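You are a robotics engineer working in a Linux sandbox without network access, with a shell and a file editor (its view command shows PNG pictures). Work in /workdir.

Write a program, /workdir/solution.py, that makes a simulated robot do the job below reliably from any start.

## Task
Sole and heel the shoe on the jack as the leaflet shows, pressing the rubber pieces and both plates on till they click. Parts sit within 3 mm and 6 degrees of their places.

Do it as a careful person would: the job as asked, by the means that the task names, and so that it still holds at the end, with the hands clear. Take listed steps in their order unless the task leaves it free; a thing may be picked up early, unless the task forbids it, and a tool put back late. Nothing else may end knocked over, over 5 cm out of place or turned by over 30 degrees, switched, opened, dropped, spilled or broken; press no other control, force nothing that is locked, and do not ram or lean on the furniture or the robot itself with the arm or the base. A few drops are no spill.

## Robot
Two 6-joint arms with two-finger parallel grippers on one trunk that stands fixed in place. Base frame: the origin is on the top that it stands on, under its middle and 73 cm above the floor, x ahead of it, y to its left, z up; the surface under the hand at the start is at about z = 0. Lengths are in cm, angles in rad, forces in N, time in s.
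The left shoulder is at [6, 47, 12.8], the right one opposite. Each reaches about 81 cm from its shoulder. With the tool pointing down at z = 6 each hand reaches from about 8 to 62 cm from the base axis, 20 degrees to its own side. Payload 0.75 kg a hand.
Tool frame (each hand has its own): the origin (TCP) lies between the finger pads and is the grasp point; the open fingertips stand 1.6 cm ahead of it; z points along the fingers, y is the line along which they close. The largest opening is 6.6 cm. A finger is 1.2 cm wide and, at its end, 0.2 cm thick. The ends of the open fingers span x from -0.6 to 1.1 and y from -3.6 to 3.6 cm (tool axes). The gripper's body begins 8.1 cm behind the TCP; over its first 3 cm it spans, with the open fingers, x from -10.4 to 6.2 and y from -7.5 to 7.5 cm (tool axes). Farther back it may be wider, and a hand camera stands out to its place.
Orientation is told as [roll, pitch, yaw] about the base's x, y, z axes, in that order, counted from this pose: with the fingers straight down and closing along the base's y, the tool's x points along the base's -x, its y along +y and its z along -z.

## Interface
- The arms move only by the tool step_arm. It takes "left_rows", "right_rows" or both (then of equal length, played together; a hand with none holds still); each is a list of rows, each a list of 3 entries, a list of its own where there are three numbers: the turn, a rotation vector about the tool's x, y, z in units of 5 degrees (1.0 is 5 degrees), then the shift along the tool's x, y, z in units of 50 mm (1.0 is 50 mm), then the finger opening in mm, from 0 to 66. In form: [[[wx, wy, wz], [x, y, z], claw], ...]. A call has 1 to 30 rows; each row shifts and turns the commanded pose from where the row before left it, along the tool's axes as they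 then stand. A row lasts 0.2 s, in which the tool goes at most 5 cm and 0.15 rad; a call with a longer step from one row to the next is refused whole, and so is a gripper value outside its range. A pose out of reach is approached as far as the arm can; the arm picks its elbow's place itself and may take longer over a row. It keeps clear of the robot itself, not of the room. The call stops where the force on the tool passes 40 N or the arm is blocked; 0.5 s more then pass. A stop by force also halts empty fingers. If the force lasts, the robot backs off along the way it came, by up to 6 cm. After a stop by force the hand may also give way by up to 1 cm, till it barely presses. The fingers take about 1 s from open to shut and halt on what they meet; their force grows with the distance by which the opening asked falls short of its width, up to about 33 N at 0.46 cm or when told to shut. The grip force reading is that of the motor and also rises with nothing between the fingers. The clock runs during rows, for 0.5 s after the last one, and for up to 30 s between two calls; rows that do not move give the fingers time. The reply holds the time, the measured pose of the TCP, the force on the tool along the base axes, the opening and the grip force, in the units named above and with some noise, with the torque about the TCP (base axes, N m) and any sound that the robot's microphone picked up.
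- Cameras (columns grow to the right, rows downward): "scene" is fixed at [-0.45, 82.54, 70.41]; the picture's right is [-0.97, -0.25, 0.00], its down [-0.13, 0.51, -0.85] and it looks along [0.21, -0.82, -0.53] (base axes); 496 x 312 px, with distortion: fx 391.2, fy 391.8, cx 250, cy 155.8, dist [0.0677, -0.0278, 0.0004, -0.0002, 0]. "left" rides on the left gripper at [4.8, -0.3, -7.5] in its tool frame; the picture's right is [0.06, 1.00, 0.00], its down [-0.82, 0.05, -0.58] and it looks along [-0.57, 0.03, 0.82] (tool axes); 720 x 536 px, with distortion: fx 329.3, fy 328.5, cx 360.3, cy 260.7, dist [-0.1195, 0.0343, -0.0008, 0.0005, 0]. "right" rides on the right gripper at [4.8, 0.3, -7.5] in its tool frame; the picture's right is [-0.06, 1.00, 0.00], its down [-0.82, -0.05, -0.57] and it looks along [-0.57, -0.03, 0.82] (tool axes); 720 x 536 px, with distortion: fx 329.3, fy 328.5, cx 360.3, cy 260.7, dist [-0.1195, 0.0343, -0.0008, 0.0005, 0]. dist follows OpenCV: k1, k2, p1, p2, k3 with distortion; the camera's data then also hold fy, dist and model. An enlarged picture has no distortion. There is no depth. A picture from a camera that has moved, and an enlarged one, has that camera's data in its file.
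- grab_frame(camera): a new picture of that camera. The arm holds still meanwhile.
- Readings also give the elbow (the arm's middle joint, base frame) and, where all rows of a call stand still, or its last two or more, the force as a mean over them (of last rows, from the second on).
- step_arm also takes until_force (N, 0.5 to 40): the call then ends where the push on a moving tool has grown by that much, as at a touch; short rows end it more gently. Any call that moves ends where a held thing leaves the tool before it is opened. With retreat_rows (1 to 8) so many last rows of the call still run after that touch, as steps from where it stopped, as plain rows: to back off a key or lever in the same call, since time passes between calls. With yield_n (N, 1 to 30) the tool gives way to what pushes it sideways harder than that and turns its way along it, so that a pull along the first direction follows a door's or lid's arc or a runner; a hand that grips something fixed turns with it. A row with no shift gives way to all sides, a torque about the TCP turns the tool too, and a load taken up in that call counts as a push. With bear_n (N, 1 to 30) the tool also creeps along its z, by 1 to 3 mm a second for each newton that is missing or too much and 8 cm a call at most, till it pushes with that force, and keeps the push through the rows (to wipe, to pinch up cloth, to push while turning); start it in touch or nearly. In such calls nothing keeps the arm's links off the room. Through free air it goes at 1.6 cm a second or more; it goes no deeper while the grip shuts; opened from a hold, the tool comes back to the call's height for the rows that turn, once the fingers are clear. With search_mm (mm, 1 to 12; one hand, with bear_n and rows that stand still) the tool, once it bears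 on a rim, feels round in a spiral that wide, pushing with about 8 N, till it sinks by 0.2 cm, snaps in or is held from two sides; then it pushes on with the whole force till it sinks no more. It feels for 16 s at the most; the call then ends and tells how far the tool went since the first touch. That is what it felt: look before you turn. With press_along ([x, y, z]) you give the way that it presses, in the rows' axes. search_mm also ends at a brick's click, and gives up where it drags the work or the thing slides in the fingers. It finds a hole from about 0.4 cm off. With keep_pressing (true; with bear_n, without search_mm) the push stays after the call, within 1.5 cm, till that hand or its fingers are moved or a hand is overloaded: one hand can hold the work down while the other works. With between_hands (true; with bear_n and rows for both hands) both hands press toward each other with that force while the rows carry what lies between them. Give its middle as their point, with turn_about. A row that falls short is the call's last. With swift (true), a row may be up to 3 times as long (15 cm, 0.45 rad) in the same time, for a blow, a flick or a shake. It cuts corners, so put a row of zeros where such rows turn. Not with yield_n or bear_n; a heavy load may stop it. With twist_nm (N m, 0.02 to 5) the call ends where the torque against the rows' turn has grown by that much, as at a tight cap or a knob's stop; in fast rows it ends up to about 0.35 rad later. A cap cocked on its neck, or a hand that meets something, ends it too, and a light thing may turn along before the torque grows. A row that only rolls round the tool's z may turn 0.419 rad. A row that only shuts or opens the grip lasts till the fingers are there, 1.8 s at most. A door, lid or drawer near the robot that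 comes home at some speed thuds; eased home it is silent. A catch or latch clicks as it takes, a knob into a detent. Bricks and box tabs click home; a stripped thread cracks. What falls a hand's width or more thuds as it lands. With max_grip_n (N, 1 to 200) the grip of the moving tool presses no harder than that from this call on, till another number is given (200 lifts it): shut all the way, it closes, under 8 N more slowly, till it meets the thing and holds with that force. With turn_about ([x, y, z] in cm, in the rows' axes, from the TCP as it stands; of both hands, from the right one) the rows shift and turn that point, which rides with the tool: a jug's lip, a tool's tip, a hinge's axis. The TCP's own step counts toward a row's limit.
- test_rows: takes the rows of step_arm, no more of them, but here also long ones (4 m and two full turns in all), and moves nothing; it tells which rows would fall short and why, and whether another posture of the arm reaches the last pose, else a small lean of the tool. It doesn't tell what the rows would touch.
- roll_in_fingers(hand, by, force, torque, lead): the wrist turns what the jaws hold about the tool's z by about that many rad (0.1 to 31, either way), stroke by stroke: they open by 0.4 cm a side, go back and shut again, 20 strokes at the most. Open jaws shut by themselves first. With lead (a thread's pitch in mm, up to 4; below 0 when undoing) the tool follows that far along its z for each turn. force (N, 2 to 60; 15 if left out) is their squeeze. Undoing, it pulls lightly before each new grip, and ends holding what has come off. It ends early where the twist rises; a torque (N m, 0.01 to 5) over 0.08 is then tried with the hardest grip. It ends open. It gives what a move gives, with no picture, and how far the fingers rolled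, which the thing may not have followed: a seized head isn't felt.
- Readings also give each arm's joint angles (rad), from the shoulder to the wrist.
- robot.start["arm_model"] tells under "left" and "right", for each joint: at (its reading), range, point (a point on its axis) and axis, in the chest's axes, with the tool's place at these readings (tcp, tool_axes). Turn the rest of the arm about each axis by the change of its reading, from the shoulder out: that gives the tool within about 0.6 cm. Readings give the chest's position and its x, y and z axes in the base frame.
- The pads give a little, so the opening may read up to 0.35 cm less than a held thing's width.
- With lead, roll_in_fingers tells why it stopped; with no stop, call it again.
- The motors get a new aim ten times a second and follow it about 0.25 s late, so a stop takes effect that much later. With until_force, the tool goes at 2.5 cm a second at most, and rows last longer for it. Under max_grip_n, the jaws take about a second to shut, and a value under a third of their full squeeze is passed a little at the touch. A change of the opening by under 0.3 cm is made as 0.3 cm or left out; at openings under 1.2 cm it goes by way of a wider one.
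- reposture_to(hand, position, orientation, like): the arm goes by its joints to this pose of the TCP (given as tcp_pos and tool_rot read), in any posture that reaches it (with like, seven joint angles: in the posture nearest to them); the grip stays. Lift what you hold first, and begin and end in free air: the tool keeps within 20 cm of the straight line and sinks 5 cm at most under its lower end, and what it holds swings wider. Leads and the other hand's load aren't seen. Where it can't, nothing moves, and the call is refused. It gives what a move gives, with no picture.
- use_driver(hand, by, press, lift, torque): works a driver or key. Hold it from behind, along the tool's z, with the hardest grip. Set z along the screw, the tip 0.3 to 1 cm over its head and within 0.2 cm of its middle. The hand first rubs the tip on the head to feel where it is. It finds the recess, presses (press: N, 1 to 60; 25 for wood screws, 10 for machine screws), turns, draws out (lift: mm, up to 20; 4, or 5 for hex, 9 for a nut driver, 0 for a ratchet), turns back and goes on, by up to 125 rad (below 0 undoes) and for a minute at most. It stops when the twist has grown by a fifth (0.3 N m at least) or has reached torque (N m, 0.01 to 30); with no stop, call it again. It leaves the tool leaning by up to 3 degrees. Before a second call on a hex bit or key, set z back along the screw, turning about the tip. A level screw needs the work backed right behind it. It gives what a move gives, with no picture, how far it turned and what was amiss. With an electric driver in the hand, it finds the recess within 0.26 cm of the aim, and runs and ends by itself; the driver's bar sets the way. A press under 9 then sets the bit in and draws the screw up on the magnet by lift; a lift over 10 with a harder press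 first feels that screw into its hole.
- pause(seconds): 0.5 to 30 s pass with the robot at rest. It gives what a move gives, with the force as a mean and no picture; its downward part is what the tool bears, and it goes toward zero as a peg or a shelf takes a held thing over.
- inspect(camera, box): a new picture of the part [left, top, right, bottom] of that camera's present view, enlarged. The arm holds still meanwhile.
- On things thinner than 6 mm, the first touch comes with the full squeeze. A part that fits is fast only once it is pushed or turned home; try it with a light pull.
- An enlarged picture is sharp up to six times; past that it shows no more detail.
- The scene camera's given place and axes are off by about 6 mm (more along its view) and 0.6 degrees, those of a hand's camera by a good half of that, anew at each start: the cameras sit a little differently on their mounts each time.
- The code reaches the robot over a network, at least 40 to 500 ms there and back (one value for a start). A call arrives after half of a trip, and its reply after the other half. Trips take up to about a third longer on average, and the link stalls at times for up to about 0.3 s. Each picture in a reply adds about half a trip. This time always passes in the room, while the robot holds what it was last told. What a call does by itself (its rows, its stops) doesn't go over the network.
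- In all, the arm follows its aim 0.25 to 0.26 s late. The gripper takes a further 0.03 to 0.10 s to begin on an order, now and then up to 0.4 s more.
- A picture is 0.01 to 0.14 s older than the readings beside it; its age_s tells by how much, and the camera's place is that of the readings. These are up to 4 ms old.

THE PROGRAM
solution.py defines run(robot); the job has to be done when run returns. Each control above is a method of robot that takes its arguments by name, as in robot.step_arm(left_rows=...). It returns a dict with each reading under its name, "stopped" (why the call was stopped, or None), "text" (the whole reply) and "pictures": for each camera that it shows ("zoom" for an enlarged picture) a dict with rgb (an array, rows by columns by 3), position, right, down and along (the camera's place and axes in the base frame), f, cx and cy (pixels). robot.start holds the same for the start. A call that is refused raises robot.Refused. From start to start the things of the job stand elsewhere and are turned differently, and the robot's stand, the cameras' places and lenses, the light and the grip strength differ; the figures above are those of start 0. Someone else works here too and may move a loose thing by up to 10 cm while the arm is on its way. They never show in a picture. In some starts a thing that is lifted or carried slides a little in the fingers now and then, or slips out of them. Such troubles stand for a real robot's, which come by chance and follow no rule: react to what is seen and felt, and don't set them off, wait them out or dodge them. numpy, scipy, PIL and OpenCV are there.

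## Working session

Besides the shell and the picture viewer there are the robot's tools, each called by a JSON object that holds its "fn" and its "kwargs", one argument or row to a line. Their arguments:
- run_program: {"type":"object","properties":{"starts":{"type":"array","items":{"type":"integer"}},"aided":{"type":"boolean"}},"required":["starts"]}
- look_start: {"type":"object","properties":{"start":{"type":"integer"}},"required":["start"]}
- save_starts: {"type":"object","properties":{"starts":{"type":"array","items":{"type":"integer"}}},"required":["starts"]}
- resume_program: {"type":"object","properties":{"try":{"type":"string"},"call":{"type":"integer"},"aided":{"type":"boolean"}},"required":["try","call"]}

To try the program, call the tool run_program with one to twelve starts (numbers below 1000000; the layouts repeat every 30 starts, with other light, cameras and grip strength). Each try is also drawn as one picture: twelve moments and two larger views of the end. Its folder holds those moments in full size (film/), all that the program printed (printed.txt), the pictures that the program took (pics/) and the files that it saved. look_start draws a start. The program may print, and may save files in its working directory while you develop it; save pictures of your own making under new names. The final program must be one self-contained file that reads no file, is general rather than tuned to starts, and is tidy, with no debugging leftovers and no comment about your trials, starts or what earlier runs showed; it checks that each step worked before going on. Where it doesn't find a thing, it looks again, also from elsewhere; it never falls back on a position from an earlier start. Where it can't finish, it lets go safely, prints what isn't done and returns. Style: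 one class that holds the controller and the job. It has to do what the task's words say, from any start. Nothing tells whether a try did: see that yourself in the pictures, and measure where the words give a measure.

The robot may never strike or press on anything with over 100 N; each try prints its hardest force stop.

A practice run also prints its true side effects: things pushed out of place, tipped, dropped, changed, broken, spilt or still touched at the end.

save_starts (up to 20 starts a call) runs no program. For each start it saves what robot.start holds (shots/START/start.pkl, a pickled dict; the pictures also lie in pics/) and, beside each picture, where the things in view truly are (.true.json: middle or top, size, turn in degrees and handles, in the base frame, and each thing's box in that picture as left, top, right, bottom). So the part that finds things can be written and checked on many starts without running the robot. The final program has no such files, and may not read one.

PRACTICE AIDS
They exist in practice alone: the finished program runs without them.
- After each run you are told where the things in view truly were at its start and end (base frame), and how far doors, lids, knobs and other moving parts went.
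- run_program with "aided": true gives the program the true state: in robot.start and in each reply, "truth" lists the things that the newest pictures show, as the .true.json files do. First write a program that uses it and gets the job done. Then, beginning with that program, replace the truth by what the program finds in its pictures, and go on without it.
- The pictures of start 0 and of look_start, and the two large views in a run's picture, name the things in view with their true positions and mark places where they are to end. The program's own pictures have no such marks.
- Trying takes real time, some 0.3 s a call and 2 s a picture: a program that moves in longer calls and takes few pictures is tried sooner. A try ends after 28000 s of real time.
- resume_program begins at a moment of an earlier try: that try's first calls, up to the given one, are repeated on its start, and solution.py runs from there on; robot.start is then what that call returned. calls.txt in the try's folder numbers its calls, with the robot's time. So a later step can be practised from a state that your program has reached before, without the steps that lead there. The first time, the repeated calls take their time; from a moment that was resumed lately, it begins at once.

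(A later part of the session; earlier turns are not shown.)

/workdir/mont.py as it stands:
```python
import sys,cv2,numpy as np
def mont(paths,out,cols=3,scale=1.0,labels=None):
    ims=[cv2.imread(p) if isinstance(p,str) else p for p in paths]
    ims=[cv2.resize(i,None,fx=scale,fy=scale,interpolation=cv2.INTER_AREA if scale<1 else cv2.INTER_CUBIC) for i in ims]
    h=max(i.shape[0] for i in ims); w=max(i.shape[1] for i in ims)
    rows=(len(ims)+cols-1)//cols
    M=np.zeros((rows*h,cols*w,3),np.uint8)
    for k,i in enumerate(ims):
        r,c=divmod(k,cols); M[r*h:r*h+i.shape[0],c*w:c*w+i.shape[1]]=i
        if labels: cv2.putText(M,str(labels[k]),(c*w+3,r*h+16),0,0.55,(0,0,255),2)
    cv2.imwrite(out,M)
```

{"fn": "run_program", "kwargs": {
  "starts": [1,2,3],
  "aided": true
}}

```text
start 1: the program ran to its end; ended at 34 s after 27 calls; force stops 0; side effects: none; picture: runs/010_start1/film.png
truly, at the start (base frame, cm): steel shank middle [40.0, 41.2, 0.9], turned 179.0 degrees; cork filler middle [37.0, 32.5, 2.0], turned -90.0 degrees; leather outsole middle [17.1, 27.8, 0.8], turned -76.0 degrees; brown heel lift middle [24.0, -17.1, 2.1], turned -107.0 degrees; tan heel lift middle [32.9, -19.8, 2.1], turned -107.0 degrees; brown heel lift middle [30.2, -28.6, 2.1], turned -107.0 degrees; tan heel lift middle [21.3, -25.9, 2.1], turned -107.0 degrees; rubber heel piece middle [18.6, -34.7, 2.1], turned -107.0 degrees; brass heel plate middle [28.3, -34.9, 1.8], turned -107.0 degrees; steel toe plate middle [26.7, -40.4, 2.0], turned -107.0 degrees; rubber grip pad middle [37.0, 23.3, 1.8], turned -90.0 degrees; lasted shoe middle [27.5, 4.0, 10.3], turned -90.0 degrees; heel parts board middle [25.7, -27.4, 0.9], turned -107.0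 degrees; leaflet middle [54.0, -11.6, 13.3], turned -79.0 degrees; sole parts board middle [31.0, 34.0, 1.8], turned -90.0 degrees
truly, at the end (base frame, cm): steel shank middle [40.0, 41.2, 0.9], turned 179.0 degrees; cork filler middle [37.0, 32.5, 2.0], turned -90.0 degrees; leather outsole middle [17.1, 27.8, 0.8], turned -76.0 degrees; brown heel lift middle [24.0, -17.1, 2.1], turned -107.0 degrees; tan heel lift middle [32.9, -19.8, 2.1], turned -107.0 degrees; brown heel lift middle [30.2, -28.6, 2.1], turned -107.0 degrees; tan heel lift middle [21.3, -25.9, 2.1], turned -107.0 degrees; rubber heel piece middle [18.6, -34.7, 2.1], turned -107.0 degrees; brass heel plate middle [28.3, -34.9, 1.8], turned -107.0 degrees; steel toe plate middle [26.7, -40.4, 2.0], turned -107.0 degrees; rubber grip pad middle [37.0, 23.3, 1.8], turned -90.0 degrees; lasted shoe middle [27.5, 4.0, 10.3], turned -90.0 degrees; sole parts board middle [31.0, 34.0, 1.8], turned -90.0 degrees; leaflet middle [54.0, -11.6, 13.3], turned -79.0 degrees; heel parts board middle [25.7, -27.4, 0.9], turned -107.0 degrees
1 left 1.8 None [30. 40. 28.] dq [ 3.955 24.266 -5.758  2.145  5.915  8.234]
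2 right 3.1 None [22.623  2.349 29.752] dq [-4.218 -7.377 34.824 10.323 -7.208  8.181]
47.60617280006409
23 right 30.3 None [ 30. -14.  30.] dq [  3.901  29.379  -1.529 -11.351   2.205   6.832]
24 left 31.7 None [30. 22. 24.] dq [-5.384  0.909 14.771 -0.991  5.557 -0.522]
26 left 34.0 None [30. 22. 24.] dq [-0.498  2.429 12.308 -0.978  3.676  2.56 ]

start 2: the program ran to its end; ended at 34 s after 27 calls; force stops 0; side effects: none; picture: runs/010_start2/film.png
truly, at the start (base frame, cm): steel shank middle [45.5, 7.8, 0.3], turned 143.0 degrees; cork filler middle [47.6, 22.8, 2.0], turned -102.0 degrees; leather outsole middle [30.1, 32.3, 1.2], turned -11.0 degrees; brown heel lift middle [23.4, -30.4, 2.1], turned -84.0 degrees; tan heel lift middle [32.7, -29.4, 2.1], turned -84.0 degrees; brown heel lift middle [33.7, -38.6, 2.1], turned -84.0 degrees; tan heel lift middle [24.3, -39.6, 2.1], turned -84.0 degrees; rubber heel piece middle [25.3, -48.7, 2.1], turned -84.0 degrees; brass heel plate middle [34.4, -45.1, 1.8], turned -84.0 degrees; steel toe plate middle [35.1, -50.8, 2.0], turned -84.0 degrees; rubber grip pad middle [45.7, 13.8, 1.8], turned -102.0 degrees; lasted shoe middle [27.5, -6.0, 10.3], turned -90.0 degrees; leaflet middle [56.0, -33.8, 13.3], turned -100.0 degrees; heel parts board middle [29.0, -39.3, 0.9], turned -84.0 degrees; sole parts board middle [42.0, 25.5, 1.8], turned -102.0 degrees
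truly, at the end (base frame, cm): steel shank middle [45.5, 7.8, 0.3], turned 143.0 degrees; cork filler middle [47.6, 22.8, 2.0], turned -102.0 degrees; leather outsole middle [30.1, 32.3, 1.2], turned -11.0 degrees; brown heel lift middle [23.4, -30.4, 2.1], turned -84.0 degrees; tan heel lift middle [32.7, -29.4, 2.1], turned -84.0 degrees; brown heel lift middle [33.7, -38.6, 2.1], turned -84.0 degrees; tan heel lift middle [24.3, -39.6, 2.1], turned -84.0 degrees; rubber heel piece middle [25.3, -48.7, 2.1], turned -84.0 degrees; brass heel plate middle [34.4, -45.1, 1.8], turned -84.0 degrees; steel toe plate middle [35.1, -50.8, 2.0], turned -84.0 degrees; rubber grip pad middle [45.7, 13.8, 1.8], turned -102.0 degrees; lasted shoe middle [27.5, -6.0, 10.3], turned -90.0 degrees; sole parts board middle [42.0, 25.5, 1.8], turned -102.0 degrees; heel parts board middle [29.0, -39.3, 0.9], turned -84.0 degrees; leaflet middle [56.0, -33.8, 13.3], turned -100.0 degrees
1 left 1.2 None [30. 40. 28.] dq [-5.    23.1   -2.378 -0.077  4.277 -3.096]
2 right 2.6 None [22.623 -7.651 29.752] dq [-3.273  1.745 -1.138  6.978  6.912 -4.588]
45.49067211151123
23 right 29.5 None [ 30. -14.  30.] dq [ 2.851 33.192 -5.167 -8.766  9.35   7.046]
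24 left 31.0 None [30. 22. 24.] dq [-5.722 -1.412 15.74  -1.828  3.382 -3.847]
26 left 33.4 None [30. 22. 24.] dq [-3.376  2.875  9.433  1.096  3.935  2.72 ]

start 3: the program ran to its end; ended at 31 s after 27 calls; force stops 0; side effects: none; picture: runs/010_start3/film.png
truly, at the start (base frame, cm): steel shank middle [41.3, 35.5, 0.7], turned 162.0 degrees; cork filler middle [36.5, 36.8, 2.8], turned 90.0 degrees; leather outsole middle [17.2, 27.4, 2.2], turned 35.0 degrees; brown heel lift middle [19.0, -17.2, 2.1], turned -91.0 degrees; tan heel lift middle [28.4, -17.4, 2.1], turned -91.0 degrees; brown heel lift middle [28.1, -26.6, 2.1], turned -91.0 degrees; tan heel lift middle [18.7, -26.4, 2.1], turned -91.0 degrees; rubber heel piece middle [18.5, -35.6, 2.1], turned -91.0 degrees; brass heel plate middle [27.9, -33.2, 1.8], turned -91.0 degrees; steel toe plate middle [27.9, -38.9, 2.0], turned -91.0 degrees; rubber grip pad middle [37.0, 23.3, 1.8], turned -90.0 degrees; lasted shoe middle [27.5, 4.0, 10.3], turned -90.0 degrees; leaflet middle [52.7, -13.8, 13.3], turned -95.0 degrees; heel parts board middle [23.4, -26.7, 0.9], turned -91.0 degrees; sole parts board middle [31.0, 34.0, 1.8], turned -90.0 degrees
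truly, at the end (base frame, cm): steel shank middle [41.3, 35.5, 0.7], turned 162.0 degrees; cork filler middle [36.5, 36.8, 2.8], turned 90.0 degrees; leather outsole middle [17.2, 27.4, 2.2], turned 35.0 degrees; brown heel lift middle [19.0, -17.2, 2.1], turned -91.0 degrees; tan heel lift middle [28.4, -17.4, 2.1], turned -91.0 degrees; brown heel lift middle [28.1, -26.6, 2.1], turned -91.0 degrees; tan heel lift middle [18.7, -26.4, 2.1], turned -91.0 degrees; rubber heel piece middle [18.5, -35.6, 2.1], turned -91.0 degrees; brass heel plate middle [27.9, -33.2, 1.8], turned -91.0 degrees; steel toe plate middle [27.9, -38.9, 2.0], turned -91.0 degrees; rubber grip pad middle [37.0, 23.3, 1.8], turned -90.0 degrees; lasted shoe middle [27.5, 4.0, 10.3], turned -90.0 degrees; sole parts board middle [31.0, 34.0, 1.8], turned -90.0 degrees; leaflet middle [52.7, -13.8, 13.3], turned -95.0 degrees; heel parts board middle [23.4, -26.7, 0.9], turned -91.0 degrees
1 left 1.9 None [30. 40. 28.] dq [ 1.588 29.398 -5.404  1.753  6.763  1.756]
2 right 3.0 None [22.623  2.349 29.752] dq [-3.011 -1.643 26.755  7.914 -0.593  3.151]
44.2860209941864
23 right 27.3 None [ 30. -14.  30.] dq [  3.009  29.883  -5.42  -13.479  10.119   9.293]
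24 left 28.7 None [30. 22. 24.] dq [-6.539  0.464 12.599  0.274  6.734 -6.629]
26 left 30.7 None [30. 22. 24.] dq [-1.169  4.513 10.541  0.443  1.911  4.914]
```

```bash
cd /workdir && ls && cat dev.py
```

```text
__pycache__
ba0.py
ba1.pkl
ba1.py
cams8.pkl
dev.py
edge.py
err1.py
err2.py
err3.py
fing.py
fk.py
lay.py
mont.py
parts0.py
parts1.pkl
parts1.py
parts2.py
pics
runs
shank.pkl
shoeviews.pkl
shots
sole.pkl
solution.py
start0
v
vis.py
import numpy as np, pickle, os, sys, time, cv2
from scipy.spatial.transform import Rotation as Rot
np.set_printoptions(precision=3,suppress=True,linewidth=170)
R0=np.diag([-1.,1,-1])
def rpy(r,p,y): return Rot.from_euler('xyz',[r,p,y]).as_matrix()@R0
def proj(pic,P):
    P=np.atleast_2d(P)-pic['position']
    x=P@pic['right'];y=P@pic['down'];z=P@pic['along'];x=x/z;y=y/z
    if 'dist' in pic:
        k1,k2,p1,p2,k3=pic['dist'];r=x*x+y*y;g=1+k1*r+k2*r*r+k3*r**3
        x,y=x*g+2*p1*x*y+p2*(r+2*x*x),y*g+p1*(r+2*y*y)+2*p2*x*y
    return np.c_[pic['cx']+pic['f']*x,pic['cy']+pic.get('fy',pic['f'])*y]
class X:
    def __init__(s,robot):
        s.r=robot; s.last=robot.start; s.log=[('start',robot.start)]
        s.cmd={h:s.pose(h) for h in('left','right')}
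        s.claw={h:min(66,robot.start[h+'_opening']*10) for h in('left','right')}
    def pose(s,h): return np.array(s.last[h+'_tcp_pos']),rpy(*s.last[h+'_tool_rot'])
    def rec(s,tag,o):
        s.log.append((tag,o)); 
        if 'left_tcp_pos' in o: s.last=o
        return o
    def rows(s,h,p,R,step=3.,turn=.12):
        p0,Ra=s.cmd[h]; w=Rot.from_matrix(Ra.T@R).as_rotvec()
        n=max(1,int(np.ceil(max(np.linalg.norm(p-p0)/step,np.linalg.norm(w)/turn))))
        out=[]
        for i in range(n):
            Ri=Ra@Rot.from_rotvec(w*i/n).as_matrix()
            out.append([list(w/n/np.radians(5)),list(Ri.T@(p-p0)/n/5),s.claw[h]])
        return out
    def go(s,h,p,R,step=3.,still=0,**k):
        p=np.array(p,float)
        rows=s.rows(h,p,R,step)+[[[0,0,0],[0,0,0],s.claw[h]]]*still
        o=s.rec('go',s.r.step_arm(**{h+'_rows':rows},**k)); s.cmd[h]=(p,R)
        q,Q=s.pose(h)
        print(len(s.log)-1,h,'t',o['time'],'at',q,'err',np.round(q-p,2),np.round(np.degrees(Rot.from_matrix(Q@R.T).as_rotvec()),2),o['stopped'],o[h+'_wrist_force'],o[h+'_opening'],o[h+'_grasp_force'])
        extra=[l for l in o['text'].split('\n') if not l.startswith(('time','left_','right_','chest','left joints','right joints'))]
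        if extra: print('   ',extra)
        return o
    def grab(s,h): return s.rec('f',s.r.grab_frame(camera=h))['pictures'][h]
    def zoom(s,h,box): return s.rec('z',s.r.inspect(camera=h,box=[int(b) for b in box]))['pictures']['zoom']
    def zoom_at(s,h,pic,P,w):
        u=proj(pic,P)[0]; return s.zoom(h,[max(0,u[0]-w/2),max(0,u[1]-w*3/8),min(720,u[0]+w/2),min(536,u[1]+w*3/8)])
    def look(s,h,target,dist,R,v=-0.3):
        "camera at dist from target, target at normalized image row v"
        sg=1 if h=='right' else -1
        cam=np.array([4.8,.3*sg,-7.5]); al=np.array([-.57,-.03*sg,.82]); dn=np.array([-.82,-.05*sg,-.57])
        d=al+v*dn; d/=np.linalg.norm(d)
        p=np.array(target)-R@(cam+d*dist)
        s.go(h,p,R,still=2); return s.grab(h)
    def save(s): pickle.dump(s.log,open('log.pkl','wb'))
def rz(a): c,s=np.cos(a),np.sin(a); return np.array([[c,-s,0],[s,c,0],[0,0,1.]])
def ry(a): c,s=np.cos(a),np.sin(a); return np.array([[c,0,s],[0,1.,0],[-s,0,c]])
def rx(a): c,s=np.cos(a),np.sin(a); return np.array([[1.,0,0],[0,c,-s],[0,s,c]])
SG={'left':-1,'right':1}
LO=np.array([-3.054,-1.815,.035,-3.054,-1.833,-3.054]);HI=np.array([3.054,1.222,3.107,3.054,2.199,3.054])
OFF,L1,L2,L3=5.955,30.,30.,19.97
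def fk(h,q):
    s=SG[h];R=rz(s*q[0])@ry(q[1]);p=np.array([6,-47.*s,12.8])+R@[OFF,0,L1]
    R=R@ry(q[2]);p=p+R@[0,0,L2];R=R@rz(s*q[3])@ry(q[4])@rz(s*q[5])
    return p+R@[0,0,L3],R
def ik(h,p,R):
    s=SG[h];w=np.array(p)-R[:,2]*L3-[6,-47.*s,12.8]
    a=np.arctan2(w[1],w[0]);r=np.hypot(w[0],w[1]);d=np.hypot(r,w[2]);U=np.hypot(OFF,L1);b=np.arctan2(OFF,L1)
    c=(d*d-U*U-L2*L2)/(2*U*L2)
    if abs(c)>1: return None
    e=np.arccos(c);q1=np.arctan2(r,w[2])-np.arctan2(L2*np.sin(e),U+L2*np.cos(e))-b;q2=e+b
    M=(rz(a)@ry(q1+q2)).T@R
    return np.array([s*a,q1,q2,s*np.arctan2(M[1,2],M[0,2]),np.arccos(np.clip(M[2,2],-1,1)),s*np.arctan2(M[2,1],-M[2,0])])
def ok(q,m=.03): return q is not None and (q>LO+m).all() and (q<HI-m).all()
def jq(o,h): return np.delete(np.array(o[h+'_joint angles']),2)
def cam_mount(h):
    sg=SG[h]
    return np.array([4.8,.3*sg,-7.5]),np.array([-.57,-.03*sg,.82]),np.array([-.82,-.05*sg,-.57])
def view_pose(h,target,dist,R,v=-0.4):
    cam,al,dn=cam_mount(h); d=al+v*dn; d/=np.linalg.norm(d)
    return np.array(target)-R@(cam+d*dist)
def eul(R): return Rot.from_matrix(R@R0).as_euler('xyz')
def repo(x,h,p,R):
    q=ik(h,p,R)
    if not ok(q): print('no ik',p,q); return False
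    try: o=x.rec('repo',x.r.reposture_to(hand=h,position=list(map(float,p)),orientation=list(map(float,eul(R))),like=list(map(float,np.insert(q,2,0)))))
    except x.r.Refused as e: print('refused',e); return False
    x.cmd[h]=(np.array(p,float),R); print(len(x.log)-1,h,o['time'],o['stopped'],p,'dq',(ik(h,*x.pose(h))-q)*1000 if ik(h,*x.pose(h)) is not None else None)
    return True
def zoom_pts(x,h,pic,P,m=25):
    u=proj(pic,P); a=u.min(0)-m;b=u.max(0)+m;c=(a+b)/2;w=max(b[0]-a[0],(b[1]-a[1])*4/3,120);w=min(w,714)
    c=np.clip(c,[w/2,w*3/8],[720-w/2,536-w*3/8])
    return x.zoom(h,[c[0]-w/2,c[1]-w*3/8,c[0]+w/2,c[1]+w*3/8])
def campic(x,h):
    p,R=x.pose(h); cam,al,dn=cam_mount(h); al=al/np.linalg.norm(al); dn=dn-al*(al@dn); dn/=np.linalg.norm(dn)
    pic=dict(x.r.start['pictures'][h]); pic.update(position=p+R@cam,along=R@al,down=R@dn,right=R@np.cross(dn,al)); return pic
def box(c,size,yaw):
    return np.array([np.array(c)+rz(np.radians(yaw))@(np.array([i,j,k])*size/2) for i in(-1,1) for j in (-1,1) for k in (-1,1)])
CAL0={'right':np.radians([-1.52,-0.6,0.5,3.8,0.4,-0.2]),'left':np.radians([-0.44,-0.39,0.34,0.3,0.17,2.1])}
def truecam(x,h):
    p,R=x.pose(h); p,R=fk(h,ik(h,p,R)+CAL0[h]); cam,al,dn=cam_mount(h); al=al/np.linalg.norm(al); dn=dn-al*(al@dn); dn/=np.linalg.norm(dn)
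    pic=dict(x.r.start['pictures'][h]); pic.update(position=p+R@cam,along=R@al,down=R@dn,right=R@np.cross(dn,al)); return pic
```

```bash
cd /workdir && cat vis.py edge.py && cat solution.py
```

```text
from dev import *
from mont import mont
import glob
def load(run): return pickle.load(open(glob.glob(f'/workdir/runs/{run:03d}_*/log.pkl')[0],'rb'))
def pics(run): return [list(o['pictures'].values())[0] for t,o in load(run)[1:] if o.get('pictures')]
def T_(R=np.eye(3),p=(0,0,0)):
    T=np.eye(4);T[:3,:3]=R;T[:3,3]=p;return T
def ap(T,P): return np.asarray(P)@T[:3,:3].T+T[:3,3]
def camT(pic):
    u,_,v=np.linalg.svd(np.c_[pic['right'],pic['down'],pic['along']]); return T_(u@v,pic['position'])
def setcam(pic,T):
    q=dict(pic);q.update(right=T[:3,0],down=T[:3,1],along=T[:3,2],position=T[:3,3]);return q
def rect(pic,T,x0,x1,y0,y1,s=40,z=0,grid=1):
    xs=np.arange(x0,x1,1/s);ys=np.arange(y1,y0,-1/s);X,Y=np.meshgrid(xs,ys)
    Z=z(X) if callable(z) else X*0+z
    u=proj(pic,ap(T,np.c_[X.ravel(),Y.ravel(),Z.ravel()])).reshape(*X.shape,2).astype(np.float32)
    im=cv2.remap(pic['rgb'][...,::-1].copy(),u[...,0],u[...,1],cv2.INTER_CUBIC)
    if grid:
        for x in np.arange(np.ceil(x0),x1,grid):
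            for y in np.arange(np.ceil(y0),y1,grid):
                cv2.circle(im,(int((x-x0)*s),int((y1-y)*s)),1,(255,0,0),-1)
            cv2.putText(im,'%g'%x,(int((x-x0)*s)-5,12),0,.4,(0,0,255))
        for y in np.arange(np.ceil(y0),y1,grid): cv2.putText(im,'%g'%y,(0,int((y1-y)*s)+4),0,.4,(0,0,255))
    return im
from vis import *
from scipy.optimize import least_squares
from scipy.ndimage import gaussian_filter1d
import scipy.sparse as sp
def prep(pic):
    if 'lab' not in pic:
        pic['lab']=cv2.GaussianBlur(pic['rgb'].astype(np.float32),(0,0),.6)
    return pic['lab']
def profile(pic,u,n,rng,wid=1.):
    img=prep(pic); s=np.arange(-rng-2,rng+2.01,.5); t=np.c_[-n[:,1],n[:,0]]
    out=0
    for k in (-wid,0,wid):
        q=(u[:,None]+s[None,:,None]*n[:,None]+k*t[:,None]-PIX).astype(np.float32)
        out=out+cv2.remap(img,q[...,0],q[...,1],cv2.INTER_LINEAR,borderMode=cv2.BORDER_REPLICATE)/3
    return s,out
PIX=0.0
def find(pic,u,n,rng,thr=3.):
    s,pr=profile(pic,u,n,rng)
    g=np.linalg.norm(gaussian_filter1d(pr,1.2,axis=1,order=1),axis=2)*2
    pk=np.zeros_like(g,bool); pk[:,1:-1]=(g[:,1:-1]>g[:,:-2])&(g[:,1:-1]>=g[:,2:])&(g[:,1:-1]>thr)
    sc=np.where(pk&(abs(s)<=rng),np.sqrt(g)*np.exp(-.5*(s/(rng*.6))**2),0); k=sc.argmax(1).clip(1,len(s)-2); i=np.arange(len(u))
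    a,b,c=g[i,k-1],g[i,k],g[i,k+1]
    d=s[k]+.25*(a-c)/np.minimum(a-2*b+c,-1e-6)
    H,W=pic['rgb'].shape[:2]
    good=(sc.max(1)>0)&(u[:,0]>4)&(u[:,0]<W-5)&(u[:,1]>4)&(u[:,1]<H-5)
    dark=(pr.max(2).min(1)<50)
    return d,good,b,dark
def pert(C,d): return T_(Rot.from_rotvec(d[:3]).as_matrix()@C[:3,:3],C[:3,3]+d[3:])
def bundle(views,model,m,prior,rngs=(8,6,4,3,2,2),nodark=True,free=True,camprior=None):
    """views: pics with poses in the object frame. model(m,campos)-> P, tangent, visible"""
    m=np.array(m,float)
    for rng in rngs:
        Js=[];rs=[];nm=len(m);nv=len(views);st=[]
        for i,v in enumerate(views):
            P,Tn,vis=model(m,v['position']); u=proj(v,P); t=proj(v,P+.01*Tn)-u; tl=np.linalg.norm(t,axis=1); t/=tl[:,None]+1e-9
            n=np.c_[t[:,1],-t[:,0]]; vis=vis&((P-v['position'])@v['along']>1)
            d,good,stg,dark=find(v,np.clip(u,-50,800),n,rng); good&=vis
            if nodark: good&=~dark
            w=good/(1+(d/(rng*.3))**2); w=np.sqrt(w)
            J=np.zeros((len(u),nm+6*nv))
            if free:
              for k in range(nm):
                mm=m.copy();mm[k]+=1e-4; J[:,k]=((proj(v,model(mm,v['position'])[0])-u)*n).sum(1)/1e-4
            C=camT(v)
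            for k in range(6):
                e=np.zeros(6);e[k]=1e-5; J[:,nm+6*i+k]=((proj(setcam(v,pert(C,e)),P)-u)*n).sum(1)/1e-5
            Js.append((J*w[:,None])[good]);rs.append((d*w)[good]);st.append((int(good.sum()),round(float(np.median(abs(d[good]))),2)))
            if 'R0' in v:
                J=np.zeros((3,nm+6*nv));k=1/np.radians(v.get('sR',.3))*.5;J[:,nm+6*i:nm+6*i+3]=np.eye(3)*k
                Js.append(J);rs.append(k*Rot.from_matrix(v['R0']@camT(v)[:3,:3].T).as_rotvec())
        r0=prior(m);J=np.zeros((len(r0),nm+6*nv))
        for k in range(nm):
            mm=m.copy();mm[k]+=1e-4;J[:,k]=(prior(mm)-r0)/1e-4
        if free: Js.append(J);rs.append(-r0)
        J=np.vstack(Js);r=np.concatenate(rs)
        dz=np.linalg.solve(J.T@J+1e-1*np.eye(J.shape[1]),J.T@r)
        m+=dz[:nm]
        for i,v in enumerate(views): views[i]=setcam(v,pert(camT(v),dz[nm+6*i:nm+6*i+6]))
        print(rng,st)
    return m
def draw(v,P,col=(0,0,255),im=None,s=1):
    if im is None: im=cv2.resize(v['rgb'][...,::-1],None,fx=s,fy=s,interpolation=cv2.INTER_CUBIC)
    for p in np.clip((proj(v,P)+.5-PIX)*s-.5,-99,9999): cv2.circle(im,(int(p[0]*16),int(p[1]*16)),12,col,-1,cv2.LINE_AA,4)
    return im
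def poly(V,counts,closed=True):
    V=np.asarray(V,float);P=[];Tn=[]
    for i in range(len(V)-(not closed)):
        a,b=V[i],V[(i+1)%len(V)];n=counts[i] if np.ndim(counts) else counts
        f=(np.arange(n)+.5)/n; P.append(a+f[:,None]*(b-a));Tn.append(np.tile((b-a)/np.linalg.norm(b-a),(n,1)))
    return np.vstack(P),np.vstack(Tn)
def drape(P,Tn,zf):
    z=zf(P[:,0]);dz=(zf(P[:,0]+.01*Tn[:,0])-z)/.01
    return np.c_[P,z],np.c_[Tn,dz]
def resample(V,n):
    V=np.vstack([V,V[:1]]);s=np.r_[0,np.cumsum(np.linalg.norm(np.diff(V,axis=0),axis=1))];t=np.linspace(0,s[-1],n,endpoint=False)
    return np.c_[np.interp(t,s,V[:,0]),np.interp(t,s,V[:,1])]
def normals(V):
    t=np.roll(V,-1,0)-np.roll(V,1,0);t/=np.linalg.norm(t,axis=1)[:,None];return np.c_[t[:,1],-t[:,0]]
def pin(c,r,z0,z1,cam,n=6):
    d=np.array(c)-cam[:2];L=np.linalg.norm(d);d/=L;s=np.array([-d[1],d[0]])
    z=np.linspace(z0,z1,n);P=[np.c_[np.tile(c+k*r*s,(n,1)),z] for k in(-1,1)]
    return np.vstack(P),np.tile([0,0,1.],(2*n,1)),np.full(2*n,L>.25*(cam[2]-z1))
def circ(c,r,z,n=12):
    a=np.arange(n)*2*np.pi/n;return np.c_[c[0]+r*np.cos(a),c[1]+r*np.sin(a),np.full(n,z)],np.c_[-np.sin(a),np.cos(a),0*a]
def omaps(pic,sc=1.,blur=1.5,cap=8.):
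    img=cv2.GaussianBlur(cv2.resize(prep(pic),None,fx=sc,fy=sc,interpolation=cv2.INTER_AREA),(0,0),.8)
    gx=cv2.Sobel(img,-1,1,0)/8;gy=cv2.Sobel(img,-1,0,1)/8
    a=(gx*gx-gy*gy).sum(2);b=2*(gx*gy).sum(2);mag=np.sqrt(np.hypot(a,b))+1e-6
    w=np.minimum(mag/cap,1)/mag**2
    return [cv2.GaussianBlur((w*(a*np.cos(2*t)+b*np.sin(2*t))).astype(np.float32),(0,0),blur) for t in np.arange(12)*np.pi/12]
def shift_search(v,P,Tn,R=60,sc=.5,rolls=(-4,-2,0,2,4),scales=(-.04,0,.04)):
    M=[np.pad(m,R+200) for m in omaps(v,sc)];best=(-1,)
    C=camT(v);dist=np.linalg.norm(P.mean(0)-C[:3,3]);ax=(P.mean(0)-C[:3,3])/dist
    for ro in rolls:
      for s in scales:
        w=setcam(v,pert(C,np.r_[ax*np.radians(ro),ax*s*dist]))
        u=proj(w,P);t=proj(w,P+.01*Tn)-u;k=np.round((np.arctan2(t[:,1],t[:,0])+np.pi/2)/np.pi*12).astype(int)%12
        U=np.round(u*sc).astype(int)+200;acc=np.zeros((2*R+1,2*R+1),np.float32)
        for (x,y),o in zip(U,k):
            if 0<=x<M[0].shape[1]-2*R-1 and 0<=y<M[0].shape[0]-2*R-1: acc+=M[o][y:y+2*R+1,x:x+2*R+1]
        j,i=np.unravel_index(acc.argmax(),acc.shape)
        if acc.max()/len(P)>best[0]: best=(acc.max()/len(P),w,np.array([i-R,j-R])/sc)
    s,w,d=best;u0=proj(w,P.mean(0))[0]
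    ray=lambda u:camT(w)[:3,:3]@np.r_[(u[0]-w['cx'])/w['f'],(u[1]-w['cy'])/w['f'],1]
    r=Rot.align_vectors([ray(u0)],[ray(u0+d)])[0].as_rotvec()
    return s,setcam(w,pert(camT(w),np.r_[r,0,0,0]))
def fitpose(v,model,rngs=(10,8,6,4,3,2,2),nodark=True):
    import io,contextlib
    vs=[v]
    with contextlib.redirect_stdout(io.StringIO()): bundle(vs,lambda m,c:model(c),np.zeros(0),lambda m:np.zeros(0),rngs,nodark,False)
    v=vs[0];P,Tn,vis=model(v['position']);u=proj(v,P); t=proj(v,P+.01*Tn)-u;t/=np.linalg.norm(t,axis=1)[:,None]
    d,good,stg,dark=find(v,np.clip(u,-50,800),np.c_[t[:,1],-t[:,0]],2);good&=vis
    return v,(good&(abs(d)<.5)).mean(),np.median(abs(d[good])) if good.any() else 9
def mount(h,start):
    "nominal camera in tool frame, from the start picture"
    return np.linalg.inv(T_(rpy(*start[h+'_tool_rot']),start[h+'_tcp_pos']))@camT(start['pictures'][h])
import sys; sys.path.insert(0,'/workdir')
from dev import *
def run(robot):
    x=X(robot); t0=time.time(); rng=np.random.default_rng(1)
    c=[t for t in robot.start['truth'] if t['name']=='lasted shoe'][0]['centre']
    shoe=box([c[0],c[1],14.5],[25,9,3.6],-90)
    try:
        repo(x,'left',np.array([30,40,28.]),rpy(0,0,0))
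        h='right';R=rpy(0,-.35,.3);p=view_pose(h,[c[0],c[1],14.5],24,R,-.45)
        repo(x,h,p,R);q0=ik(h,p,R)
        for i in range(10):
            s=rng.choice([-1,1],6) if i>3 else np.array([1,-1,1,1,1,1])
            d=rng.normal(size=6)*.02*(i>6)
            a=fk(h,q0+d-s*[.015,.05,.035,.03,.03,.03]);b=fk(h,q0+d)
            rows=x.rows(h,*a);x.cmd[h]=a;rows+=[[[0,0,0],[0,0,0],66]]+x.rows(h,*b,step=.6);x.cmd[h]=b
            o=x.rec('go',robot.step_arm(right_rows=rows))
            z=zoom_pts(x,h,campic(x,h),shoe,40); x.log[-1]=(('shoe',h,s,q0+d),x.log[-1][1])
        print(time.time()-t0)
        repo(x,'right',np.array([30,-14,30.]),rpy(0,-1.0,1.57))
        for yaw in (0,-1.57):
            repo(x,'left',np.array([30,22,24.]),rpy(0,0,yaw)); x.grab('right')
    finally: x.save()
```

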